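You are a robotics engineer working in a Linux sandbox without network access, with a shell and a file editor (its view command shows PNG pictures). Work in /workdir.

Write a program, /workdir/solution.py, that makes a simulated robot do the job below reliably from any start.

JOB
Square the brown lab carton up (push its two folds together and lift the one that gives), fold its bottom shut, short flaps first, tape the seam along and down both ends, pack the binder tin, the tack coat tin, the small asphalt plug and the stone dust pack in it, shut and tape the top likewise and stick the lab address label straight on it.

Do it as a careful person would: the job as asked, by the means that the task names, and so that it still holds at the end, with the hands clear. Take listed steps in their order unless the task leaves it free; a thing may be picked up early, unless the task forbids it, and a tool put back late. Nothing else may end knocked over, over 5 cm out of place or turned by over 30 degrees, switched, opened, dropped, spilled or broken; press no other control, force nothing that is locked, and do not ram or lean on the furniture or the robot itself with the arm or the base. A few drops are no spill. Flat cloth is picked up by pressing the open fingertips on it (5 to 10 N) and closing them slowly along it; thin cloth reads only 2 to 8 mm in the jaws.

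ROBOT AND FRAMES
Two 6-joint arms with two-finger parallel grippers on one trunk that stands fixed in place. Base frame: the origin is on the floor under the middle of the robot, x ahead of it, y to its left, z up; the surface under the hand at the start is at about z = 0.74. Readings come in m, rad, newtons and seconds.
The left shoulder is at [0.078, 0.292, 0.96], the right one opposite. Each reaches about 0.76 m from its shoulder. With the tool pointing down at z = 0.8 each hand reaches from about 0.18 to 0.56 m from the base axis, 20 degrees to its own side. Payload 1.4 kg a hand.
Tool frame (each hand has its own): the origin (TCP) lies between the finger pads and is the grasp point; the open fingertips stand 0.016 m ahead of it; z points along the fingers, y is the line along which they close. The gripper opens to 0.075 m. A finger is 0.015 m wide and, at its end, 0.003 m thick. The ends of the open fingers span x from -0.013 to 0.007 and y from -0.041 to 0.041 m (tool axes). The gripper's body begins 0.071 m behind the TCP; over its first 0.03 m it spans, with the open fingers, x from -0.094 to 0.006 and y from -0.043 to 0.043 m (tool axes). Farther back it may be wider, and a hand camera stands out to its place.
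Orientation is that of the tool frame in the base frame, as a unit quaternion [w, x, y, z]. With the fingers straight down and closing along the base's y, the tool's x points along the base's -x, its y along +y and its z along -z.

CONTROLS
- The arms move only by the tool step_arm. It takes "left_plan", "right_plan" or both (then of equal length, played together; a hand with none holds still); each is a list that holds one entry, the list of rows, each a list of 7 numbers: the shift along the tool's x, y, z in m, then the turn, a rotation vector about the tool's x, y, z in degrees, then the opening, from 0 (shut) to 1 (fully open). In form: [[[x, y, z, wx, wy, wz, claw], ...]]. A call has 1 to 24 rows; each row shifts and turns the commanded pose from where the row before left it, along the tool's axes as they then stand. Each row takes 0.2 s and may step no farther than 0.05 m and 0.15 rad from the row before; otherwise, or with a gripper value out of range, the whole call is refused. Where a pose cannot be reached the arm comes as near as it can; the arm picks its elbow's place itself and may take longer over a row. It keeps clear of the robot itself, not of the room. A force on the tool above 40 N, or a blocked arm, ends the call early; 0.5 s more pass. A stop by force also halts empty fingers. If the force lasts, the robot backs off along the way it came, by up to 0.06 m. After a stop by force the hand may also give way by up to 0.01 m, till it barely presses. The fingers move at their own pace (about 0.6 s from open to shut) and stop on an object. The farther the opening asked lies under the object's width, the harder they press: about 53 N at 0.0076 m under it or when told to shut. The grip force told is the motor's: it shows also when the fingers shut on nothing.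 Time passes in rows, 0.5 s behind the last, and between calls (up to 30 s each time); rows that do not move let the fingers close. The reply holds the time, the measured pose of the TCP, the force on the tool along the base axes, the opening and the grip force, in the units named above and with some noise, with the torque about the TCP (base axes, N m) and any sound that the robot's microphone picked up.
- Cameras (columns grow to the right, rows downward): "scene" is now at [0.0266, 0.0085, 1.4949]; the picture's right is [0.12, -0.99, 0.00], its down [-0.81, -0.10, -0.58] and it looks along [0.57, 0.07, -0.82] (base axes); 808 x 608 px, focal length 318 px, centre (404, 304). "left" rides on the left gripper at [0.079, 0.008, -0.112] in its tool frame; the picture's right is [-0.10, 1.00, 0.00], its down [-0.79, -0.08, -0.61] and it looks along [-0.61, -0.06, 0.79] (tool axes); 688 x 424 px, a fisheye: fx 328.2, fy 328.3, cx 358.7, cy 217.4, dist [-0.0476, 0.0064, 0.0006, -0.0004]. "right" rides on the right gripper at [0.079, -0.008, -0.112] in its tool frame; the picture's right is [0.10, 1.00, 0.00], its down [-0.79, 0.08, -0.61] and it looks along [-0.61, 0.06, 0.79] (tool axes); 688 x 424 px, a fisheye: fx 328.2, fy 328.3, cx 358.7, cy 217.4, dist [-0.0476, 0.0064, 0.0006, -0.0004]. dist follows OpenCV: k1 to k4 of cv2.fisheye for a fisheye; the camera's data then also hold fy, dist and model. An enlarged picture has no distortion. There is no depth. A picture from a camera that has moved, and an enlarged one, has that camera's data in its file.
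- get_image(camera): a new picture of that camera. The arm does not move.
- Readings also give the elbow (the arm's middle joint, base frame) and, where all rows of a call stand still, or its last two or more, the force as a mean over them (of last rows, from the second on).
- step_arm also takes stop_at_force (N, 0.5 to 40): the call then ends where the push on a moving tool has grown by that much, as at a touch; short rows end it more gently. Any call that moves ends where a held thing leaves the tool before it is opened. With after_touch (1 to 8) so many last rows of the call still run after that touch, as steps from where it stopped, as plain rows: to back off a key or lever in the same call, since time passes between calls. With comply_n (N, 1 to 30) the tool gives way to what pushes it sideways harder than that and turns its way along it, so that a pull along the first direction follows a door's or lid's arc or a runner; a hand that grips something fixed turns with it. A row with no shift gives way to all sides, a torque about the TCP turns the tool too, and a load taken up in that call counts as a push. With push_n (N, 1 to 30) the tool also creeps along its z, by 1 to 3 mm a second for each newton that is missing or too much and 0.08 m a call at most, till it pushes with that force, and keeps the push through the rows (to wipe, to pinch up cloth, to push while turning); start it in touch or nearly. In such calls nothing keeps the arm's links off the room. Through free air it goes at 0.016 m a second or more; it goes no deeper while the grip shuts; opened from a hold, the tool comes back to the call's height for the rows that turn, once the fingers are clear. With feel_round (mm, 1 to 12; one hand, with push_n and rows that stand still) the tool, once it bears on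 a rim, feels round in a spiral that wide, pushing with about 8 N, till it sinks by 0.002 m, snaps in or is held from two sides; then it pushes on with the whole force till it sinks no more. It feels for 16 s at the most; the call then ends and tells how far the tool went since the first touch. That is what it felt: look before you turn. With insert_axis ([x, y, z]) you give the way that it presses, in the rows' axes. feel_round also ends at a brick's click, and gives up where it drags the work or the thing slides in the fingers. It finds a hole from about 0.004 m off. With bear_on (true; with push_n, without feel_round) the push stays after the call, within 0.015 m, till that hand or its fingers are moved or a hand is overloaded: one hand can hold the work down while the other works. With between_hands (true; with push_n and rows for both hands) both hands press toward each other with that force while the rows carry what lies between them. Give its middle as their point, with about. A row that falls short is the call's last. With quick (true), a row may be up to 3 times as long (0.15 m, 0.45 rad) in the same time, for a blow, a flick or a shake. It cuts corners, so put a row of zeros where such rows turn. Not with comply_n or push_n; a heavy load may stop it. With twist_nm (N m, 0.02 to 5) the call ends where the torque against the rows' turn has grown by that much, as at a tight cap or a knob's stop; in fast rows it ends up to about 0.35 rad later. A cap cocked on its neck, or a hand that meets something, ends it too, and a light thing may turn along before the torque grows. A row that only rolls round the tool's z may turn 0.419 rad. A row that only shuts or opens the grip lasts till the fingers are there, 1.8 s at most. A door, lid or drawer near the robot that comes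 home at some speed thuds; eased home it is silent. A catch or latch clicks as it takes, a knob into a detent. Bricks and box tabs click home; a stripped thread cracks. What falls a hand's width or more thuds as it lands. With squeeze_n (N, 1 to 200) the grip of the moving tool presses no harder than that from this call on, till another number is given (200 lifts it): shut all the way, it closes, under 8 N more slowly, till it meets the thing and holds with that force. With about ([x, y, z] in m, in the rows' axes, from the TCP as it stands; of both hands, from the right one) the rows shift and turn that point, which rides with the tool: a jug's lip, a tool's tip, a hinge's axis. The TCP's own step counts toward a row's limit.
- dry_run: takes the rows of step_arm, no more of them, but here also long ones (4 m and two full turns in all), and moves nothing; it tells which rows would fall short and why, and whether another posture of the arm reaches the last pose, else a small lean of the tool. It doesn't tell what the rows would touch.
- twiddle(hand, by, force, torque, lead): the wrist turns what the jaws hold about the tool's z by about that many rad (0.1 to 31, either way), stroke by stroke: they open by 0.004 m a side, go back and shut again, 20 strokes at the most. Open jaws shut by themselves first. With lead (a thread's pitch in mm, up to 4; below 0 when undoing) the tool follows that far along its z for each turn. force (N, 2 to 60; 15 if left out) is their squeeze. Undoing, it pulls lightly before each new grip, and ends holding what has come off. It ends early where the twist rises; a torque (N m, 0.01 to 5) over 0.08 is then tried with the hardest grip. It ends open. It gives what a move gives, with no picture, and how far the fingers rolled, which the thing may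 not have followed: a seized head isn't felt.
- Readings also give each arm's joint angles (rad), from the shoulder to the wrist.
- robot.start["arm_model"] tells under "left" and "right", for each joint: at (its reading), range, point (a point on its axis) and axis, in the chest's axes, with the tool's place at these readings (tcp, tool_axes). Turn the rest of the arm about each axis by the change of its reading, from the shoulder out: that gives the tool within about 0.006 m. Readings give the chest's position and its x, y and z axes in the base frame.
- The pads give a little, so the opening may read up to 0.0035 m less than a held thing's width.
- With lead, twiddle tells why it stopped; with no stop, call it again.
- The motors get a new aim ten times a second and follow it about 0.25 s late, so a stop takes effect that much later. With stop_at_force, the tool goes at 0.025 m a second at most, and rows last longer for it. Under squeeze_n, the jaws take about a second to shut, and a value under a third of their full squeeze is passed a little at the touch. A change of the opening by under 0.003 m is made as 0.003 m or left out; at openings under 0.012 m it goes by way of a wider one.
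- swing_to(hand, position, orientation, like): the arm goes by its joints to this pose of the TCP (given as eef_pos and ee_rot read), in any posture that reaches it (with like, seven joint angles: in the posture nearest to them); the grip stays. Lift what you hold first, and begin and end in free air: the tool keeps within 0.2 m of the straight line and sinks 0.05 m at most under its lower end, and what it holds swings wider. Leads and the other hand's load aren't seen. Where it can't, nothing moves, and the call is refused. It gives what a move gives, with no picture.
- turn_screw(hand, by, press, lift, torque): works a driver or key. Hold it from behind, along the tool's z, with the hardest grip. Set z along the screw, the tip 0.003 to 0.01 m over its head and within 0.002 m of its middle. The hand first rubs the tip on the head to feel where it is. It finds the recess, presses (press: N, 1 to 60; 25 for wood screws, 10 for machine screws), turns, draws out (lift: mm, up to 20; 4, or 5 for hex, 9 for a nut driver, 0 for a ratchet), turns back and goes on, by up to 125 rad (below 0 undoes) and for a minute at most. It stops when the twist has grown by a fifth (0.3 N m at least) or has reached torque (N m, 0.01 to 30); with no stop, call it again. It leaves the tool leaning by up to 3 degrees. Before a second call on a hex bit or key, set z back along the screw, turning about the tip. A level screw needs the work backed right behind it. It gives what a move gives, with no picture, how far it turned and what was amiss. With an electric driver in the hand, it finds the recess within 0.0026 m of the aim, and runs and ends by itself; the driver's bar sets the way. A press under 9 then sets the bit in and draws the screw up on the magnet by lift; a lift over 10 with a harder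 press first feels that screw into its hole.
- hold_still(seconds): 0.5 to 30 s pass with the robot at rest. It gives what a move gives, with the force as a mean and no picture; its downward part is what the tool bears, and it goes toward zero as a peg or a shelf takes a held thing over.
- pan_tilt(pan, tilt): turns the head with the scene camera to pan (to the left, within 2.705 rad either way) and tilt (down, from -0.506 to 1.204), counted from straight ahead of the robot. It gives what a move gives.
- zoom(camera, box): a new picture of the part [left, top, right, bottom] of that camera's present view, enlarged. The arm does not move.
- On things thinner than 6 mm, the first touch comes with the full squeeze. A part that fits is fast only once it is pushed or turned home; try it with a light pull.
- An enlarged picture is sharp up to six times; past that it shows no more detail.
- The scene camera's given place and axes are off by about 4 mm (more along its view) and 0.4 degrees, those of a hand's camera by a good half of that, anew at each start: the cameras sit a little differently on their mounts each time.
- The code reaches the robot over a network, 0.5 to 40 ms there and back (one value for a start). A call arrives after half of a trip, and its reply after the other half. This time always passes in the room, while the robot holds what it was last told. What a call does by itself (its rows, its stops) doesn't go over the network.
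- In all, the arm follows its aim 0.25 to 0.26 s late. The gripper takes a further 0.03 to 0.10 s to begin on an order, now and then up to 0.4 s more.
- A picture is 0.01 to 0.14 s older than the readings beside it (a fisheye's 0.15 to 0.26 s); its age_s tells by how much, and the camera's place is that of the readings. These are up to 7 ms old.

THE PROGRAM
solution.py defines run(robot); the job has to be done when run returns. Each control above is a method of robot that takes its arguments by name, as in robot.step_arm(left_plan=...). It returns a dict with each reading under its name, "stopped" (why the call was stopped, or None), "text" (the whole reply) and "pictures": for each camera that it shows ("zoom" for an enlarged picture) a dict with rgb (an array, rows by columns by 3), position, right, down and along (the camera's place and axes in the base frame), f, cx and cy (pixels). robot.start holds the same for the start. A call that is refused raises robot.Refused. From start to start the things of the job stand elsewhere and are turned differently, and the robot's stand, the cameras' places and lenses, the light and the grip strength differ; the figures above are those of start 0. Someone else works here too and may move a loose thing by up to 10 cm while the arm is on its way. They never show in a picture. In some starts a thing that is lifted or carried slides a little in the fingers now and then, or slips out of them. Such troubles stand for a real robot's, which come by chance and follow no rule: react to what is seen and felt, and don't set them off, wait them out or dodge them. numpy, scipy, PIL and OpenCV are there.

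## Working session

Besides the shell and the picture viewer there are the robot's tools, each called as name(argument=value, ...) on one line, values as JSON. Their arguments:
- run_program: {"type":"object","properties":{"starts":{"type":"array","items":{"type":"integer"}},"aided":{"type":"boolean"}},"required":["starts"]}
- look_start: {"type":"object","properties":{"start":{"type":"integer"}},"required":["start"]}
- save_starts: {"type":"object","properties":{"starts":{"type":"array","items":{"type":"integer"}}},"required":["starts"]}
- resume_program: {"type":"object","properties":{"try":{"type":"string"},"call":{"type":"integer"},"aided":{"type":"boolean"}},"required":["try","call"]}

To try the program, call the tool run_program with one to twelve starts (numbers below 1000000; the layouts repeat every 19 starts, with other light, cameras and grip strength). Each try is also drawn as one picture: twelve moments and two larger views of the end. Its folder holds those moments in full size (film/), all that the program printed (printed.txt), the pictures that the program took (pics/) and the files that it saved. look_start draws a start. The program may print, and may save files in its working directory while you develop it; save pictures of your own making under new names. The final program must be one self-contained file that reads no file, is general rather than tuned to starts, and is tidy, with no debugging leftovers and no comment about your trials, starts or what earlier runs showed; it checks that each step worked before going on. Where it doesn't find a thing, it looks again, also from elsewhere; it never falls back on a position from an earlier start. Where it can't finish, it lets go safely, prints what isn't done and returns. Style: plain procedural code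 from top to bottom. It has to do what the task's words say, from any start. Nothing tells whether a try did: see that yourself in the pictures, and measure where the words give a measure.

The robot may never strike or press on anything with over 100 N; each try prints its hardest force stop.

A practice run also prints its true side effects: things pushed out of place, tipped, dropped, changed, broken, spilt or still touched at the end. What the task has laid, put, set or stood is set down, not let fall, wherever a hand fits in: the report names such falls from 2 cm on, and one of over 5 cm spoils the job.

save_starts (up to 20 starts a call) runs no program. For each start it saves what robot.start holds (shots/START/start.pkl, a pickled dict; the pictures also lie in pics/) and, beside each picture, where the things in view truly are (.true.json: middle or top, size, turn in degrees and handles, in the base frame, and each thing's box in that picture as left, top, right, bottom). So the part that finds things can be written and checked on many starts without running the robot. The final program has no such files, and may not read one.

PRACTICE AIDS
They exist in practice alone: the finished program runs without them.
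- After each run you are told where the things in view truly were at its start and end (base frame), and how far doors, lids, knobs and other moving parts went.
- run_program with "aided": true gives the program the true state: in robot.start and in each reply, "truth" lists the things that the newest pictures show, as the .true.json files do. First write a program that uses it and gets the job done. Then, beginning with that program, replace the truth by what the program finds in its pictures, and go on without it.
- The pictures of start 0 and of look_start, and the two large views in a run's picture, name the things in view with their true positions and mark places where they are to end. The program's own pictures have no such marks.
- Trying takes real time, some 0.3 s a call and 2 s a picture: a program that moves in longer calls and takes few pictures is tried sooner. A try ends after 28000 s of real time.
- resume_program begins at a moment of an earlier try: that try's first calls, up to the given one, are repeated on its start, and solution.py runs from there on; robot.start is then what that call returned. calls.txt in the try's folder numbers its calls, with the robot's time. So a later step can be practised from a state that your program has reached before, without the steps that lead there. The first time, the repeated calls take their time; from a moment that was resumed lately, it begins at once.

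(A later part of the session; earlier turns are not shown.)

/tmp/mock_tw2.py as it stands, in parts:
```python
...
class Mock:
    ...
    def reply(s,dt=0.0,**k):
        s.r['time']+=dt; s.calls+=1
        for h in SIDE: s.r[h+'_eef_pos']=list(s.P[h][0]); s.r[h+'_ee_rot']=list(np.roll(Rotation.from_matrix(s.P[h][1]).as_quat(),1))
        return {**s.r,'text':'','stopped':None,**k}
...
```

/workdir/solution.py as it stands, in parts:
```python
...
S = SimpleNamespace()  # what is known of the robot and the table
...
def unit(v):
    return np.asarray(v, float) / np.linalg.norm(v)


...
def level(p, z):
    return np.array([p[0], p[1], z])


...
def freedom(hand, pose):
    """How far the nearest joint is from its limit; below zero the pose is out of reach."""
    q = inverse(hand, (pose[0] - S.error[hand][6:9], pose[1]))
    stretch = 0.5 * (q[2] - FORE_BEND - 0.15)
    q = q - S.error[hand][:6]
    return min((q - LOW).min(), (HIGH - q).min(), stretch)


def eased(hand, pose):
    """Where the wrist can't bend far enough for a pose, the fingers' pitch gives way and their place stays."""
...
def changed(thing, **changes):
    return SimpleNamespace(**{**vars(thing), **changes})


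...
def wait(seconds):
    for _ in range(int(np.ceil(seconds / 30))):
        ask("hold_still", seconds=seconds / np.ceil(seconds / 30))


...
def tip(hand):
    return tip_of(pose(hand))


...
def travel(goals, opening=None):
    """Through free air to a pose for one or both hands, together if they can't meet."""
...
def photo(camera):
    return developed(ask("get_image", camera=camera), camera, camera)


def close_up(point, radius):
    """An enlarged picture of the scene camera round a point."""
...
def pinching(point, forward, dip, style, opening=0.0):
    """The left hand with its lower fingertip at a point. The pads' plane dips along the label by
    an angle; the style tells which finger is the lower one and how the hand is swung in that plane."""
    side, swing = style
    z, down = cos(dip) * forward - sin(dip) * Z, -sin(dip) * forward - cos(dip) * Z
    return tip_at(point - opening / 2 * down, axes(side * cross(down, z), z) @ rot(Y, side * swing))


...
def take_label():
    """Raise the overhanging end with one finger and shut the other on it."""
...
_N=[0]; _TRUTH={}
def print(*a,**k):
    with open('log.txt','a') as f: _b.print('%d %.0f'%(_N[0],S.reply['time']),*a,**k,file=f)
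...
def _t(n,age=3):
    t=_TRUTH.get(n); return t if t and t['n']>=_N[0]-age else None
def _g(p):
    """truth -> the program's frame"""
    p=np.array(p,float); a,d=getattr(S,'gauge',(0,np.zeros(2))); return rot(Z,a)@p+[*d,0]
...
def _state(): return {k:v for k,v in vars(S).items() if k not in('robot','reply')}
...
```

View /tmp/s.png

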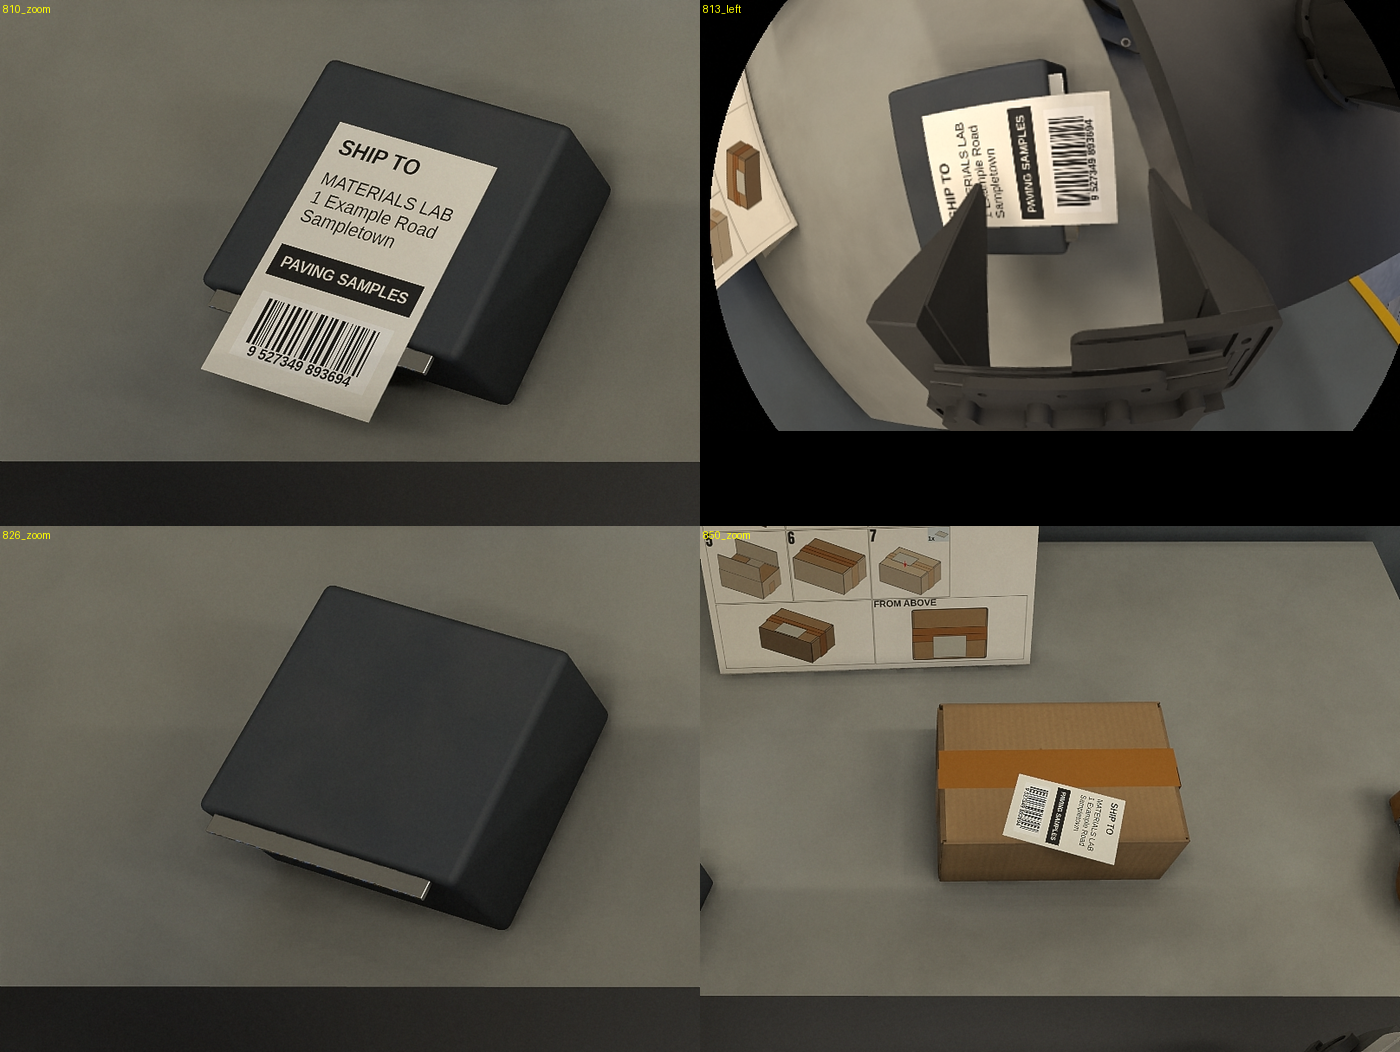

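```bash
cd /workdir && cat src/30_pictures.py && cat dev/harness.py
```

```text
# ---------------------------------------------------------------- pictures

def project(picture, points):
    x, y, z = np.moveaxis((points - picture.position) @ picture.R, -1, 0)
    if picture.dist is None:
        scale = 1 / np.maximum(z, 1e-3)
    else:
        radius = np.hypot(x, y) + 1e-12
        angle = np.arctan2(radius, z)
        scale = angle * np.polyval([*picture.dist[::-1], 1], angle ** 2) / radius
    return np.stack([x * scale, y * scale], -1) * picture.f + picture.middle


def rays(picture, pixels):
    """Lines of sight of a picture without distortion."""
    flat = (np.asarray(pixels, float) - picture.middle) / picture.f
    return np.concatenate([flat, np.ones_like(flat[..., :1])], -1) @ picture.R.T


def meet(picture, sight, point, normal):
    """Where lines of sight meet a plane."""
    return picture.position + sight * ((point - picture.position) @ normal / (sight @ normal))[..., None]


def sample(picture, image, points):
    pixels = project(picture, points).astype(np.float32)
    return cv2.remap(image, pixels[..., 0], pixels[..., 1], cv2.INTER_LINEAR)


def developed(reply, key, camera):
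    """A picture of a reply, with the camera's place as the robot tells it."""
    data = reply["pictures"][key]
    R = Rotation.from_matrix(np.column_stack([data["right"], data["down"], data["along"]])).as_matrix()
    picture = SimpleNamespace(camera=camera, rgb=np.asarray(data["rgb"]), f=data["f"], dist=data.get("dist"),
                              middle=np.array([data["cx"], data["cy"]]) - 0.5, told=(np.array(data["position"]), R))
    if camera != "scene":
        p, held = read_pose(S.reply, camera)
        picture.q = inverse(camera, (p, held))
        picture.mount = held.T @ (picture.told[0] - p), held.T @ R
    return corrected(picture, S.error)


def corrected(picture, errors):
    """The picture with its camera where it truly was."""
    error = errors[picture.camera]
    if picture.camera == "scene":
        return changed(picture, position=picture.told[0] + error[:3], R=turned(error[3:]) @ picture.told[1])
    p, R = true_pose(picture.camera, picture.q, error)
    return changed(picture, position=p + R @ (picture.mount[0] + error[9:12]),
                   R=R @ turned(error[12:]) @ picture.mount[1])


def photo(camera):
    return developed(ask("get_image", camera=camera), camera, camera)


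def close_up(point, radius):
    """An enlarged picture of the scene camera round a point."""
    wide = S.overview
    height, width = wide.rgb.shape[:2]
    half = np.clip(radius * wide.f / ((point - wide.position) @ wide.R[:, 2]), height / 12, height / 2 - 1)
    half = np.array([half * width / height, half])
    middle = np.clip(project(wide, point), half, [width, height] - half)
    return developed(ask("zoom", camera="scene", box=[float(a) for a in (*(middle - half), *(middle + half))]),
                     "zoom", "scene")


def aimed(picture, point, radius, size=420):
    """The part of a picture round a point, as seen by a camera without distortion that looks straight at it."""
    along = unit(point - picture.position)
    view = changed(picture, R=axes(unit(cross(picture.R[:, 1], along)), along), dist=None,
                   f=size / 2 * max(np.linalg.norm(point - picture.position) / radius, 0.7),
                   middle=np.full(2, size / 2 - 0.5))
    points = view.position + rays(view, np.moveaxis(np.indices((size, size))[::-1], 0, -1))
    view.rgb = sample(picture, picture.rgb, points)
    view.grey = table_colour(picture)
    return view


def table_colour(picture):
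    """The colour of the bare table in this picture, against which all other colours are judged."""
    grid = np.stack(np.meshgrid(np.arange(0.28, 0.75, 0.005), np.arange(-0.6, 0.6, 0.005), [TABLE]), -1)[:, :, 0]
    pixels = sample(picture, picture.rgb, grid).reshape(-1, 3).astype(float)
    pixels = pixels[(pixels.min(1) > 0.72 * pixels.max(1)) & (pixels.mean(1) > 85) & (pixels.mean(1) < 200)]
    if len(pixels) > 150:
        S.grey[picture.camera] = np.median(pixels, 0)
    return S.grey[picture.camera]


def ramp(values, low, high):
    return np.clip((values - low) / (high - low), 0, 1)


def likeness(rgb, grey, colour):
    """For each pixel, from 0 to 1, how well it fits a named colour."""
    logs = np.log(cv2.GaussianBlur(rgb.astype(np.float32), (0, 0), 1.0) + 4) - np.log(np.float32(grey) + 4)
    red, yellow, light = logs[..., 0] - logs[..., 1], logs[..., 1] - logs[..., 2], logs.mean(-1)
    warm, plain = red + yellow, ramp(np.abs(red) + np.abs(yellow), 0.4, 0.2)
    if colour == "card":
        return ramp(warm, 0.1, 0.4) * ramp(yellow - 0.4 * red, -0.05, 0.05) * ramp(light, -2.2, -1.8)
    if colour == "bare card":
        return ramp(warm, 0.1, 0.4) * ramp(warm, 0.9, 0.7) * ramp(light, -1.6, -1.2)
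    if colour == "gun":
        return ramp(warm, 0.4, 0.8)
    if colour == "red":
        return ramp(red - yellow, 0.15, 0.5)
    if colour == "orange":
        return ramp(yellow, 0.4, 0.55) * ramp(red, 0.25, 0.35)
    if colour == "blue":
        return ramp(-warm, 0.2, 0.6) * ramp(-yellow, 0.05, 0.2)
    if colour == "green":
        return ramp(yellow - red, 0.15, 0.55) * ramp(-red, 0.05, 0.25)
    if colour == "dark":
        return ramp(light, -0.3, -0.6) * ramp(np.abs(warm), 0.7, 0.4)
    if colour == "speckled":
        grain = cv2.GaussianBlur(np.abs(light - cv2.GaussianBlur(light, (0, 0), 3)), (0, 0), 2.5)
        return ramp(grain, 0.02, 0.05) * ramp(light, 0, -0.3)
    if colour == "white":
        return ramp(light, 0.05, 0.25) * plain
    return ramp(light, -0.5, -0.3) * ramp(np.abs(red) + np.abs(yellow), 0.16, 0.1)


def outline(picture, clouds, paints=repeat(1)):
    """The mask of the pixels that convex clouds of points cover; a paint of 0 rubs out what lies behind."""
    mask = np.zeros(picture.rgb.shape[:2], np.uint8)
    for cloud, paint in zip(clouds, paints):
        cloud = cloud[(cloud - picture.position) @ picture.R[:, 2] > 0.01]
        if len(cloud) > 2:
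            pixels = np.clip(project(picture, cloud), -4000, 4000) * 16
            cv2.fillConvexPoly(mask, cv2.convexHull(pixels.astype(np.int32)), paint, shift=4)
    return mask


def hidden(picture, names=()):
    """The mask of the pixels that the robot, the named things or the picture's border take up."""
    clouds = [np.array([[x, y, 0.86] for x in np.linspace(-0.1, 0.152, 8) for y in np.linspace(-0.4, 0.4, 9)])]
    for hand in SIDE:
        p, R = pose(hand)
        blocks = hand_blocks(width(hand))
        own = picture.camera == hand
        clouds += [p + block @ R.T for block in (blocks[:3] if own else blocks)]
        if S.held[hand] and S.held[hand].name in names:
            clouds.append(p + S.held[hand].skin @ R.T)
        if not own:
            joints = chain(hand, inverse(hand, (p, R)))[1]
            clouds += [np.vstack([joints[k] + 0.04 * BOX_CORNERS, joints[k + 1] + 0.035 * BOX_CORNERS]) for k in (1, 2, 3)]
    clouds += [corners(a) for name in names if name in S.things for a in shape(name, S.things[name])]
    mask = outline(picture, clouds) | (picture.rgb.max(-1) == 0)
    return cv2.dilate(mask, np.ones((7, 7), np.uint8))


def match(view, colour, parts_for, start, steps, ignore=(), paints=repeat(1)):
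    """Fit the outline of a shape to the pixels of a colour. Gives the shape's numbers, a score, the share
    of it that is visible, and the shares of its visible part and of a band round it that have the colour."""
    seen = 1 - hidden(view, ignore)
    gain = (2 * likeness(view.rgb, view.grey, colour) - 1) * seen

    def mask(numbers):
        return outline(view, [corners(a) for a in parts_for(numbers)], paints)

    def score(numbers):
        return cv2.sumElems(cv2.copyTo(gain, mask(numbers)))[0]

    best, steps = np.array(start, float), np.diag(steps)
    steps = steps[steps.any(1)]
    top = score(best)
    for scale in (1, 0.5, 0.25, 0.12, 0.06, 0.03):
        for _ in range(12):
            before = top
            for step in np.vstack([steps, -steps]) * scale:
                value = score(best + step)
                if value > top:
                    best, top = best + step, value
            if top == before:
                break
    inside = mask(best)
    band = (cv2.dilate(inside, np.ones((31, 31), np.uint8)) - inside) & seen
    share, around = (0.5 + 0.5 * gain[region > 0].sum() / max(int(region.sum()), 1) for region in (inside & seen, band))
    return SimpleNamespace(numbers=best, score=top, visible=(inside & seen).sum() / max(int(inside.sum()), 1), share=share, around=around)


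import pickle as _pickle, time as _time, os as _os, sys as _sys, builtins as _b, traceback as _tb
np.set_printoptions(precision=3,suppress=True,linewidth=220)
_G=globals(); TRACE=_G.get('TRACE',()); RESUME=_G.get('RESUME'); LAST=_G.get('LAST',99); ONLY=_G.get('ONLY')
_N=[0]; _TRUTH={}
def print(*a,**k):
    with open('log.txt','a') as f: _b.print('%d %.0f'%(_N[0],S.reply['time']),*a,**k,file=f)
_solve=solve_errors
def solve_errors(reference,pictures):
    _pickle.dump((reference,pictures,S.things,S.overview,S.table,_TRUTH),open('calib.pkl','wb'))
    r=_solve(reference,pictures); print('solved',len(r[2]),(r[0]['scene']*1000).round(1),*[(np.degrees(r[0][h][:6]).round(1),(r[0][h][6:]*1000).round(0)) for h in SIDE])
    return r
_ask=ask
def ask(control,**kw):
    r=_ask(control,**kw); _N[0]+=1
    if control=='step_arm' and len(S.sent)==2 and not r.get('stopped'):
        for h in SIDE:
            if np.linalg.norm(S.aim[h][0]-PARK[h][0])<0.005 and h+'_plan' in kw and len(kw[h+'_plan'][0])<24 and np.linalg.norm(d:=read_pose(r,h)[0]-S.sent[h][0])>0.012: print('  !! drift',h,(d*1000).round())
    if 'left_eef_pos' in r and len(S.sent)==2:
        with open('rec.pkl','ab') as f: _pickle.dump(dict(n=_N[0],control=control,rows={h:len(kw[h+'_plan'][0]) for h in SIDE if h+'_plan' in kw},where=[(f.name,f.lineno) for f in _tb.extract_stack() if f.name not in('ask','play','run','attempt','<module>')][-5:],
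            sent=dict(S.sent),aim=dict(S.aim),pose={h:pose(h) for h in SIDE},read={h:read_pose(r,h) for h in SIDE},force={h:r[h+'_force'] for h in SIDE},width={h:width(h) for h in SIDE},
            text=[l for l in r['text'].split('\n') if not l.startswith(('left_','right_','time','chest','head pan'))],truth=r.get('truth')),f)
    for t in r.get('truth') or []: _TRUTH[t['name']]=dict(t,n=_N[0])
    h=[l for l in r['text'].split('\n') if l.startswith('heard')]
    if any('thud' in l for l in h): print('  !!',*h)
    if r.get('stopped') and 'stop_at_force' not in kw: print('  !! stopped',r['stopped'])
    return r
def _t(n,age=3):
    t=_TRUTH.get(n); return t if t and t['n']>=_N[0]-age else None
def _g(p):
    """truth -> the program's frame"""
    p=np.array(p,float); a,d=getattr(S,'gauge',(0,np.zeros(2))); return rot(Z,a)@p+[*d,0]
_find=find_things
def find_things():
    _find(); P=[(th.at,_TRUTH[_NAME.get(n,n)]['centre'][:2]) for n,th in S.things.items() if n in LOOKS and _NAME.get(n,n) in _TRUTH]
    if len(P)>2:
        A,B=np.array(P).transpose(1,0,2); a,b=A-A.mean(0),B-B.mean(0); ang=np.degrees(np.arctan2((b[:,0]*a[:,1]-b[:,1]*a[:,0]).sum(),(a*b).sum()))
        S.gauge=(ang,A.mean(0)-rot(Z,ang)[:2,:2]@B.mean(0)); print('  gauge %.2f'%ang,((A.mean(0)-B.mean(0))*1000).round(1),[((x-_g([*y,0])[:2])*1000).round().tolist() for x,y in P])
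def _carton():
    g=lambda n:_t(('brown lab carton '+n).strip()); l,r,f,b=g('left wall'),g('right wall'),g(''),g('back wall'); s=''; c=yaw=None
    if l and r:
        l,r=np.array(l['centre']),np.array(r['centre']); c=(l+r)/2; yaw=heading(r-l)
    elif f and b: c=(np.array(f['centre'])+b['centre'])/2; yaw=f['yaw']
    elif f and (l or r):
        w=l or r; yaw=f['yaw']; c=np.array(w['centre'])+(1 if l else -1)*0.127*toward(yaw)
    a=lambda n:'%.0f'%g(n)['now'] if g(n) else '-'
    s='wall %s bot %s top %s'%(a('left wall') if g('left wall') else a('right wall'),*[','.join(a(f'{n} {e} flap') for n in('left','right','back','front')) for e in('bottom','top')])
    if l is not None and r is not None: s='L%s R%s '%(_g(l),_g(r))*('carry_carton' in FINE)+s
    return (None,None,s) if c is None else (_g(c),yaw+getattr(S,'gauge',[0])[0],s)
_NAME={'gun':'red tape gun','label':'lab address label','feeder':'label feeder'}
def _err(name,th):
    t=_t(_NAME.get(name,name))
    if not t or not th: return '%s %s'%(name,None if not th else th.at.round(3))
    return '%s err %s %s'%(name,((th.at-_g(t['centre'])[:2])*1000).round(1),'%.1f'%((th.yaw-t['yaw']-90*(name=='label')+90)%180-90) if name in('gun','label',PACK) else '')
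_match=match; _M=[None]; _MS=[]
def match(*a,**k):
    _M[0]=_match(*a,**k); _MS.append(_M[0]); return _M[0]
_see=see_carton
def see_carton(*a,**k):
    try: th=_see(*a,**k)
    except Trouble: print('  see_carton failed',max(_MS[-max(1,len(a)):],key=lambda m:m.score),_carton()); raise
    c,yaw,s=_carton()
    print('  carton',th.stance,th.at.round(3),'%.1f fold %.1f'%(th.yaw,th.fold),'share %.2f'%max(_MS[-max(1,len(a)):],key=lambda m:m.score).share,*(('err',((th.at-c[:2])*1000).round(1),'%.1f'%((th.yaw-yaw+90)%180-90)) if c is not None else ()),s); return th
_refine=refine
def refine(name,picture,guess):
    th=_refine(name,picture,guess)
    if picture.camera!='scene': _pickle.dump((name,changed(picture,rgb=cv2.imencode('.png',picture.rgb)[1]),guess,_state(),{k:v for k,v in S.reply.items() if k!='pictures'},_t(_NAME.get(name,name))),open('spot%d.pkl'%_N[0],'wb'))
    if picture is not S.overview: print('  seen',picture.camera,_err(name,th),'share %.2f vis %.2f'%(_M[0].share,_M[0].visible))
    return th
_regauge=regauge_gun
def regauge_gun(*a,**k):
    g=S.held['right'].grasp
    _regauge(*a,**k); h=S.held['right'].grasp; t=_t('red tape gun',1)
    print('  regauge',(g[1].T@(h[0]-g[0])*1000).round(1),'%.1f'%np.degrees(rotvec(g[1].T@h[1])[1]),t and 't%s'%t['tilt'],S.heard[-25:])
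_taped=taped
def taped(picture,*a):
    ok=_taped(picture,*a); print('  taped',picture.camera,ok)
    cv2.imwrite('tail_%04d_%s_%s.png'%(_N[0],picture.camera,ok),aimed(picture,(a[0]+a[1])/2,0.14,200).rgb[...,::-1].astype(np.uint8)); return ok
_choose=choose
def brief(o):
    if isinstance(o,SimpleNamespace): return '(%.2f %.2f %.0f)'%(*o.at[:2],o.yaw)
    if isinstance(o,np.ndarray): return str(o.round(3)) if o.ndim==1 else 'z'+str(o[:,2].round(2))
    if isinstance(o,(tuple,list)): return '['+' '.join(map(brief,o))+']'
    return str(o)
def choose(options,measure,what,*a):
    o=_choose(options,measure,what,*a); print('  choose',what,brief(o),'%.0f'%(1000*min(measure(o)))); return o
_play=play
FINE=_G.get('FINE',{})
def play(paths,**k):
    fine=[FINE[f.name] for f in _tb.extract_stack() if f.name in FINE]; n=max(map(len,paths.values()))
    if fine and n>fine[0] and not any(f.name in('travel','park') for f in _tb.extract_stack()):
        for i in range(0,n,fine[0]): play({h:p[i:i+fine[0]] or p[-1:] for h,p in paths.items()},**k)
        return
    try: r=_play(paths,**k)
    except Trouble:
        print('  !! at',[(f.name,f.lineno) for f in _tb.extract_stack()][-4:-1],*[(h,tip(h),S.reply[h+'_force']) for h in SIDE]); ask('get_image',camera='scene'); raise
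    st=[f for f in _tb.extract_stack() if f.name in TRACE]
    if st and not any(f.name in('travel','park') for f in _tb.extract_stack()):
        if _G.get('ZOOM'): cv2.imwrite('z%04d.png'%_N[0],close_up(np.array(_G['ZOOM'][:3]),_G['ZOOM'][3]).rgb[...,::-1])
        else: ask('get_image',camera='scene')
        c,yaw,s=_carton(); o=''
        for h in paths:
            p,R=pose(h); o+=' %s tip %s off %s F %s w %.3f'%(h[0],tip(h),((p-S.aim[h][0])*1000).round(0),np.round(S.reply[h+'_force']),width(h))
            if st[-1].name=='carry_carton': o=o[:o.rindex(' off')]+' y%.0f F%.0f'%(R[1,1]*100,S.reply[h+'_force'][1])
            if S.held[h] and (t:=_t(_NAME.get(S.held[h].name,S.held[h].name))): o+=' %s %s y%s t%s'%(S.held[h].name[:3],_g(t['centre']),t['yaw'],t['tilt'])
        if 'label' in st[-1].name and (t:=_t('lab address label',1)): s='lab %s y%.1f t%s %s'%(_g(t['centre']),t['yaw']+S.gauge[0],t['tilt'],t['foot_top_z'])
        print('   ',st[-1].name[:6],st[-1].lineno,o,'|',None if c is None else c.round(3),None if yaw is None else round(yaw,1),s,S.heard[-30:].replace('heard: ',''))
    return r
def _tails(tag):
    park(); see_carton(); centre,u,v=frame(); pics={}
    for hand,side in SIDE.items():
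        target=centre-side*LONG/2*u+0.02*Z
        stop=next(viewpoints(hand,target,unit(-side*u+0.8*Z-0.3*v),0.2,0.3),None)
        if stop: travel({hand:stop}); wait(0.5); pics[hand]=aimed(photo(hand),target,0.12,300); cv2.imwrite('tail_%s_%s.png'%(tag,hand),pics[hand].rgb[...,::-1].astype(np.uint8))
    _pickle.dump((pics,S.things['carton']),open('tail_%s.pkl'%tag,'wb')); park()
def _state(): return {k:v for k,v in vars(S).items() if k not in('robot','reply')}
def run(robot):
    first=0
    global RESUME
    if isinstance(RESUME,list):
        def _when(r):
            n=_pickle.load(open('/workdir/runs/%s/ckpt%d.pkl'%r,'rb'))['calls']
            return next(float(l.split()[1]) for l in open('/workdir/runs/%s/calls.txt'%r[0]) if l.split()[0]==str(n))
        RESUME=min(RESUME,key=lambda r:abs(_when(r)-robot.start['time']))
    if RESUME:
        vars(S).update(_pickle.load(open('/workdir/runs/%s/ckpt%d.pkl'%RESUME,'rb'))); S.robot,S.reply=robot,robot.start; first=RESUME[1]; _N[0]=S.calls
    else: begin(robot)
    steps=list(enumerate(STEPS))[first:LAST+1] if not ONLY else [(n,STEPS[n] if isinstance(n,int) else n) for n in ONLY if not isinstance(n,int) or n>=first]
    for k,(number,(what,step,*arguments)) in enumerate(steps):
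        number=number if isinstance(number,int) else 50+k
        S.calls=_N[0]; _pickle.dump(_state(),open('ckpt%d.pkl'%number,'wb')); print('== step',number,what,'cpu %.0f'%_time.process_time())
        try: ok=attempt(_G[step.__name__] if not isinstance(step,str) else _G[step],*arguments)
        except Exception: print(_tb.format_exc()); _b.print('CRASH in',what); return
        if ok and what.startswith('tape') and _G.get('TAILS'):
            try: _tails(what.split()[-1])
            except Exception: print(_tb.format_exc())
        if not ok: print('FAILED',what); _b.print('FAILED',what); return
    S.calls=_N[0]; _pickle.dump(_state(),open('ckpt%d.pkl'%(number+1),'wb')); print('== end')
    park(); ask('get_image',camera='scene'); print(_carton())
```

```bash
cd /workdir && cat src/20_shapes.py src/24_room.py src/90_run.py
```

```text
# ---------------------------------------------------------------- shapes of the things

ITEMS = {"binder tin": ("red", (0.0275, 0.0275, 0.018)),
         "tack coat tin": ("blue", (0.0275, 0.0275, 0.018)),
         "small asphalt plug": ("dark", (0.0255, 0.0255, 0.019)),
         "stone dust pack": ("green", (0.0375, 0.025, 0.017))}
PACK = "stone dust pack"
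POSTER = np.array([0.42, 0.3])
POSTER_LEAN = 30.0
LABEL = np.array([0.114, 0.076])
LABEL_Z = 0.815
GUN_Z = 0.769
GUN_HUB = np.array([0.036, 0.009, 0.0])
GUN_RING = 0.0372
GUN_ROLLER = np.array([0.142, -0.0505, 0.0])
LONG, SHORT, WALL, FLAP, BOARD = 0.25, 0.17, 0.101, 0.086, 0.004
FLAT = 2.0  # the angle between the walls of the carton as it comes
SHUT = (90, 90, 90, 90)  # the angles of the flaps at a taped end


def part(centre, R, half, round_=False):
    """A box, or a cylinder about its third axis."""
    return SimpleNamespace(centre=np.asarray(centre, float), R=R, half=np.asarray(half, float), round=round_)


def placed(parts, p, R):
    return [part(p + R @ a.centre, R @ a.R, a.half, a.round) for a in parts]


BOX_CORNERS = np.array(list(product((-1, 1), repeat=3)), float)
RIM_POINTS = np.array([[cos(a), sin(a), z] for a in range(0, 360, 15) for z in (-1, 1)])


def corners(a):
    return a.centre + ((RIM_POINTS if a.round else BOX_CORNERS) * a.half) @ a.R.T


def stacked(parts):
    return tuple(np.array([getattr(a, field) for a in parts]) for field in ("centre", "R", "half", "round"))


def gaps(stack, points):
    """From each point to the nearest of the stacked parts, below zero inside it."""
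    centres, turns, halves, round_ = stack
    d = np.abs((points - centres[:, None]) @ turns)
    d[round_, :, 0], d[round_, :, 1] = np.hypot(d[round_, :, 0], d[round_, :, 1]), 0
    x, y, z = np.moveaxis(d - halves[:, None], -1, 0)
    deepest = np.maximum(np.maximum(x, y), z)
    return np.where(deepest < 0, deepest, np.sqrt(sum(np.maximum(a, 0) ** 2 for a in (x, y, z)))).min(0)


def skin(parts, spacing=0.02):
    """Points spread over the surfaces of parts."""
    points = []
    for a in parts:
        if a.round:
            points.append(np.vstack([corners(a), a.centre + a.R[:, 2] * a.half[2], a.centre - a.R[:, 2] * a.half[2]]))
        else:
            grid = np.array(list(product(*(np.linspace(-1, 1, int(2 * h / spacing) + 2) for h in a.half))))
            points.append(a.centre + (grid[np.abs(grid).max(1) == 1] * a.half) @ a.R.T)
    return np.vstack(points)


GUN = [part(GUN_HUB, np.eye(3), (0.054, 0.054, 0.026), True),
       part((-0.092, -0.018, 0), np.eye(3), (0.063, 0.011, 0.016)),
       part(GUN_ROLLER, np.eye(3), (0.013, 0.013, 0.026), True),
       part((0.108, -0.022, 0), rot(Z, -40), (0.032, 0.01, 0.026)),
       part((-0.03, 0, -0.028), np.eye(3), (0.025, 0.033, 0.001))]


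def carton_parts(centre, R, fold=90.0, upper=(0, 0, 0, 0), lower=(0, 0, 0, 0)):
    """Walls and flaps. R holds u, the way across and the way up the tube; the flaps' angles are
    those of the left, right, near and far one, 0 when open and 90 when shut."""
    slant = toward(fold)
    walls = ((-LONG / 2 * X, slant, SHORT, 1), (LONG / 2 * X, slant, SHORT, -1),
             (-SHORT / 2 * slant, X, LONG, -1), (SHORT / 2 * slant, X, LONG, 1))
    parts = []
    for k, (middle, along, length, sense) in enumerate(walls):
        out = sense * cross(Z, along)
        middle = middle + BOARD / 2 * out
        parts.append(part(middle, axes(along, Z), (length / 2, BOARD / 2, WALL / 2)))
        for up, angles in ((Z, upper), (-Z, lower)):
            way = cos(angles[k]) * up - sin(angles[k]) * out
            hinge = middle + (WALL / 2 - BOARD * (length == SHORT)) * up
            parts.append(part(hinge + FLAP / 2 * way, axes(along, way), (length / 2 - 0.003, BOARD / 2, FLAP / 2)))
    return placed(parts, centre, R)


def carton_centre(thing):
    height = {"lying": BOARD + SHORT / 2 * sin(thing.fold), "on flaps": WALL / 2 + FLAP, "upright": WALL / 2 + 0.002}
    return level(thing.at, TABLE + height[thing.stance])


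def shape(name, thing):
    """The parts of a thing that stands at thing.at, turned by thing.yaw."""
    R = rot(Z, thing.yaw)
    if name == "carton":
        R = R @ rot(X, 90) if thing.stance == "lying" else R
        return carton_parts(carton_centre(thing), R, thing.fold, thing.upper, thing.lower)
    if name == "gun":
        return placed(GUN, level(thing.at, GUN_Z), R)
    if name == "label":
        return [part(level(thing.at, LABEL_Z), R, (*LABEL / 2, 0.0005))]
    if name == "feeder":
        return [part(level(thing.at, TABLE + 0.0375), R, (0.059, 0.06, 0.0375))]
    if name == "poster":
        R = R @ rot(Y, thing.lean)
        return [part(level(thing.at, TABLE + 0.002) + POSTER[1] / 2 * R[:, 2], R, (0.0005, *POSTER / 2))]
    half = ITEMS[name][1]
    return [part(level(thing.at, TABLE + half[2]), R, half, name != PACK)]


def changed(thing, **changes):
    return SimpleNamespace(**{**vars(thing), **changes})


def wedge(sense):
    """Points on one shut finger."""
    rows = [np.linspace([0.007 + 0.009 * s, sense * thick, 0.016 - 0.058 * s],
                        [-0.008 - 0.052 * s, sense * thick, 0.016 - 0.058 * s], 2 + int(3 * s))
            for s in np.linspace(0, 1, 5) for thick in (0, 0.003 + 0.023 * s)]
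    return np.vstack(rows + [skin([part((-0.037, sense * 0.014, -0.054), np.eye(3), (0.055, 0.014, 0.008))], 0.03)])


LENS = np.array([0.079, 0, -0.112])
FINGERS = (wedge(1), wedge(-1))
HAND_BLOCKS = [skin([part(centre, np.eye(3), half)], 0.03) for centre, half in (
    ((-0.038, 0, -0.068), (0.058, 0.045, 0.012)), ((-0.055, 0, -0.108), (0.045, 0.035, 0.028)),
    ((-0.043, 0, -0.168), (0.043, 0.042, 0.032)), ((0.085, 0, -0.12), (0.015, 0.02, 0.015)),
    ((0.035, 0, -0.12), (0.035, 0.005, 0.005)))]


def hand_blocks(width):
    """The hand as clouds of points in tool axes, each one convex."""
    return [FINGERS[0] + width / 2 * Y, FINGERS[1] - width / 2 * Y] + HAND_BLOCKS


# ---------------------------------------------------------------- room for the arms

BODY = [part((-0.055, 0, 0.43), np.eye(3), (0.2, 0.45, 0.43)), part((0, 0, 0.8), np.eye(3), (0.055, 0.055, 0.8), True),
        *(part(level(base(hand), 0.8), np.eye(3), (0.06, 0.06, 0.16), True) for hand in SIDE)]
HAND_CLOUDS = {}


def obstacles(ignore=(), **supposed):
    """All solid parts, stacked for gaps(); things can be left out, or supposed to be elsewhere."""
    things = {**S.things, **supposed}
    parts = BODY + [a for name, thing in things.items() if name not in ignore for a in shape(name, thing)]
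    if "table" not in ignore:
        parts = parts + [part((0.7, 0, TABLE - 0.3), np.eye(3), (0.6, 1.0, 0.3))]
    return stacked(parts)


def arm_cloud(hand, pose, opening=None, loads=True):
    """Points on the hand and its load, the centres of balls that cover the forearm and wrist, and the joints' places."""
    opening = round(S.claw[hand] if opening is None else opening, 3)
    if opening not in HAND_CLOUDS:
        HAND_CLOUDS[opening] = np.vstack(hand_blocks(opening))
    points = HAND_CLOUDS[opening]
    if S.held[hand] and loads:
        points = np.vstack([points, S.held[hand].skin])
    _, joints, pivots = chain(hand, inverse(hand, pose))
    links = np.vstack([np.linspace(joints[2], joints[3], 8), np.linspace(joints[3], joints[4], 3)[1:], joints[4] + 0.04 * pivots[4]])
    return pose[0] + points @ pose[1].T, links, joints


def room(hand, pose, world, opening=None):
    """How far the arm stays from the obstacles and from itself; below zero also out of its reach."""
    free = 0.4 * freedom(hand, pose)
    if free < 0:
        return free
    points, links, joints = arm_cloud(hand, pose, opening)
    bone, near = unit(joints[2] - joints[1]), points - joints[1]
    own = np.linalg.norm(near - np.clip(near @ bone, 0, UPPER)[:, None] * bone, axis=1).min() - 0.035
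    around = gaps(world, np.vstack([links, points]))
    return min(free, own, around[:len(links)].min() - 0.036, around[len(links):].min())


def spacing(name, thing):
    """How far a thing would stay from the other things and the robot's body."""
    return gaps(obstacles([name, "table"]), skin(shape(name, thing), 0.03)).min()


def whole_arm(hand, aim, loads):
    """Like arm_cloud, for all links and with the berth that the robot gives them. It goes by the commanded pose."""
    points, _, (_, shoulder, elbow, wrist, knuckle, _) = arm_cloud(hand, command(hand, aim), None, loads)
    tube = rot(cross(Z, wrist - base(hand)), np.degrees(FORE_BEND)) @ unit(wrist - elbow)
    links = ((np.linspace(shoulder, elbow, 14), 0.047), ([wrist - 0.192 * tube], 0.062), ([knuckle], 0.04),
             (np.linspace(wrist - 0.17 * tube, wrist - 0.07 * tube, 6), 0.044), (np.linspace(wrist - 0.05 * tube, wrist, 3), 0.052))
    balls = ((points, 0.01), *links)
    return np.vstack([centres for centres, _ in balls]), np.array([radius for centres, radius in balls for _ in centres])


def between_arms(aims, loads=True):
    (a, ra), (b, rb) = (whole_arm(hand, aims[hand], loads) for hand in SIDE)
    return (cdist(a, b) - ra[:, None] - rb).min()


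def roomiest(options, measure, enough=0.012):
    """The first option whose measures are all large enough, or else the one whose least is largest."""
    best, most = None, -np.inf
    for option in options:
        least = np.inf
        for value in measure(option):
            least = min(least, value)
            if least <= most:
                break
        if least >= enough:
            return option, least
        if least > most:
            best, most = option, least
    return best, most


def rows_between(a, b, step, turn):
    angle = np.arccos(np.clip((np.trace(a[1].T @ b[1]) - 1) / 2, -1, 1))
    return max(1, int(np.ceil(max(np.linalg.norm(b[0] - a[0]) / step, angle / turn) - 1e-6)))


def joint_path(hand, a, b):
    start, end = inverse(hand, a), inverse(hand, b)
    probe = [forward(hand, start + (end - start) * s) for s in np.linspace(0, 1, 5)]
    pace = 6 if S.held[hand] and S.held[hand].weight > 2 else 10
    count = 4 * max(rows_between(*pair, 0.004, 0.013) for pair in zip(probe, probe[1:])) // pace + 1
    return [forward(hand, start + (end - start) * (k + 1) / count) for k in range(count - 1)] + [b]


def route(hand, start, goal, other=None):
    """A path that keeps clear of everything, and of the other arm if its pose is given; else None."""
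    world = obstacles()

    def clearance(pose):
        free = room(hand, pose, world)
        return free if other is None or free < 0 else min(free, between_arms({hand: pose, OTHER[hand]: other}))

    ends = [(end[0], clearance(end) - 0.004) for end in (start, goal)]

    def leg(a, b):
        path = joint_path(hand, a, b)
        for pose in path[len(path) // 2::-4] + path[len(path) // 2::4] + path:
            if clearance(pose) < min(0.02, *(free + 0.2 * np.linalg.norm(pose[0] - p) for p, free in ends)):
                return None
        return path

    def exits(end):
        shifts = (0.06 * Z, -0.07 * end[1][:, 2], 0.14 * Z, 0.08 * (Z + SIDE[hand] * Y), 0.1 * SIDE[hand] * Y)
        return [end] + [out for shift in shifts if leg(end, out := eased(hand, moved(end, shift)))]

    if direct := leg(start, goal):
        return direct
    outs, ins = exits(start), exits(goal)
    for a, b in sorted(product(range(len(outs)), range(len(ins))), key=sum)[1:]:
        if middle := leg(outs[a], ins[b]):
            return (joint_path(hand, start, outs[a]) if a else []) + middle + (joint_path(hand, ins[b], goal) if b else [])
    chance, centre = np.random.default_rng(0), (inverse(hand, start) + inverse(hand, goal)) / 2
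    for k in range(400):
        via = forward(hand, np.clip(centre + chance.normal(size=6) * (0.25 + k / 400), LOW + 0.15, HIGH - 0.15))
        if clearance(via) > 0.03:
            first = next((joint_path(hand, start, a) + path for a in outs if (path := leg(a, via))), None)
            last = first and next((path + joint_path(hand, b, goal) for b in ins if (path := leg(via, b))), None)
            if last:
                return first + last
    return None


# ---------------------------------------------------------------- the job

def begin(robot):
    vars(S).clear()
    S.robot, S.reply, S.heard, S.failures = robot, robot.start, "", 0
    S.things, S.gun_home, S.pinches = {}, None, []
    S.error = {"scene": np.zeros(6), "left": np.zeros(15), "right": np.zeros(15)}
    S.grey = {camera: np.full(3, 140.0) for camera in S.error}
    S.held, S.claw, S.sent, S.aim = dict.fromkeys(SIDE), dict.fromkeys(SIDE, OPEN), {}, {}
    take_stock()
    ask("pan_tilt", pan=0.0, tilt=1.05)


def attempt(step, *arguments):
    """Try a step until it works, eight times at most."""
    for S.failures in range(8):
        try:
            step(*arguments)
            return True
        except (Trouble, S.robot.Refused) as trouble:
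            print(f"{step.__name__}: {trouble}")
        for _ in range(3):
            try:
                withdraw()
                break
            except (Trouble, S.robot.Refused) as trouble:
                print(f"withdraw: {trouble}")
    return False


STEPS = [("look at the table", look_round),
         ("calibrate the arms", calibrate),
         ("find the things", find_things),
         ("move the tape gun aside", stage_gun),
         ("slide the flat carton into place", drag_flat_carton),
         *((f"keep the {name} within reach", keep_in_reach, name) for name in ITEMS),
         ("square the carton up", square_carton),
         ("stand it bottom up", turn_carton, "on flaps"),
         ("fold its bottom shut", fold_flaps),
         ("tape its bottom", tape_seam),
         ("turn it over", turn_carton, "upright"),
         *((f"pack the {name}", pack, name) for name in SLOTS),
         ("fold its top shut", fold_flaps),
         ("tape its top", tape_seam),
         ("stick the label on it", stick_label),
         ("put the tape gun back", return_gun)]


def run(robot):
    begin(robot)
    undone = [what for what, *_ in STEPS]
    for what, step, *arguments in STEPS:
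        if attempt(step, *arguments):
            undone.remove(what)
        elif step is not stick_label:
            break
    attempt(let_go)
    if undone:
        print("Not done:", "; ".join(undone))
```

```bash
cd /workdir && cat dev/build.sh && cat dev/one.py && cat > dev/labeltest.py <<'EOF'
def label_test():
    S.things['carton']=changed(S.things['carton'])
    real=label_place
    globals()['label_place']=lambda:(np.array([0.365,-0.15,0.847]),-Y)
    _mv=move
    def mv(*a,**k):
        _mv(*a,**k)
        if any(f.name=='take_label' for f in _tb.extract_stack()) and not any(f.name=='settle' for f in _tb.extract_stack()):
            cv2.imwrite('l%04d.png'%_N[0],photo('left').rgb[...,::-1]); t=_t('lab address label',1)
            print('   lab',t and (_g(t['centre']),t['yaw'],t['tilt']),'tip',tip('left'))
    globals()['move']=mv
    take_label()
    globals()['move']=_mv
    side,swing=S.held['left'].style
    for k,point in enumerate([np.array([0.36,0.2,1.0]),np.array([0.4,0.25,0.98])]):
        f=unit(level(point,0)-level(S.overview.position,0))
        for sense in (1,-1):
            goal=pinching(point,sense*f,90,(side,swing))
            print('show',k,sense,freedom('left',eased('left',goal)),freedom('left',goal))
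            if freedom('left',eased('left',goal))>0:
                travel({'left':goal}); wait(1)
                pic=close_up(point-0.05*Z,0.11); t=_t('lab address label',1)
                _pickle.dump((pic,_state(),{k:v for k,v in S.reply.items() if k!='pictures'},t),open('show%d_%d.pkl'%(k,sense),'wb'))
                cv2.imwrite('show%d_%d.png'%(k,sense),pic.rgb[...,::-1])
EOF
dev/build.sh dev "ONLY=[0,1,2,(50,('label test',type('x',(),{'__name__':'label_test'})()))]" && cat dev/labeltest.py >> solution.py && python3 -c "
import ast;ast.parse(open('solution.py').read())"; grep -n "ONLY" solution.py | head
```

```text
#!/bin/bash
# build.sh        -> self-contained solution.py
# build.sh dev X  -> the same with dev/harness.py appended (X = python lines to add)
cd /workdir; cat src/[0-9]*.py > solution.py
if [ "$1" = dev ]; then { echo; echo "$2"; cat dev/harness.py; } >> solution.py; fi
python3 -m py_compile solution.py && wc -l solution.py
def attempt(step,*arguments):
    S.failures=0
    try: step(*arguments); return True
    except Trouble as t: print(step.__name__,t); return False
2417 solution.py
2279:ONLY=[0,1,2,(50,('label test',type('x',(),{'__name__':'label_test'})()))]
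2282:_G=globals(); TRACE=_G.get('TRACE',()); RESUME=_G.get('RESUME'); LAST=_G.get('LAST',99); ONLY=_G.get('ONLY')
2406:    steps=list(enumerate(STEPS))[first:LAST+1] if not ONLY else [(n,STEPS[n] if isinstance(n,int) else n) for n in ONLY if not isinstance(n,int) or n>=first]
```

```bash
cd /workdir && dev/build.sh dev "ONLY=[0,1,2,('label test','label_test')]; $(cat dev/one.py | head -0)" && cat dev/one.py dev/labeltest.py >> solution.py && python3 -m py_compile solution.py
```

```text
2417 solution.py
```

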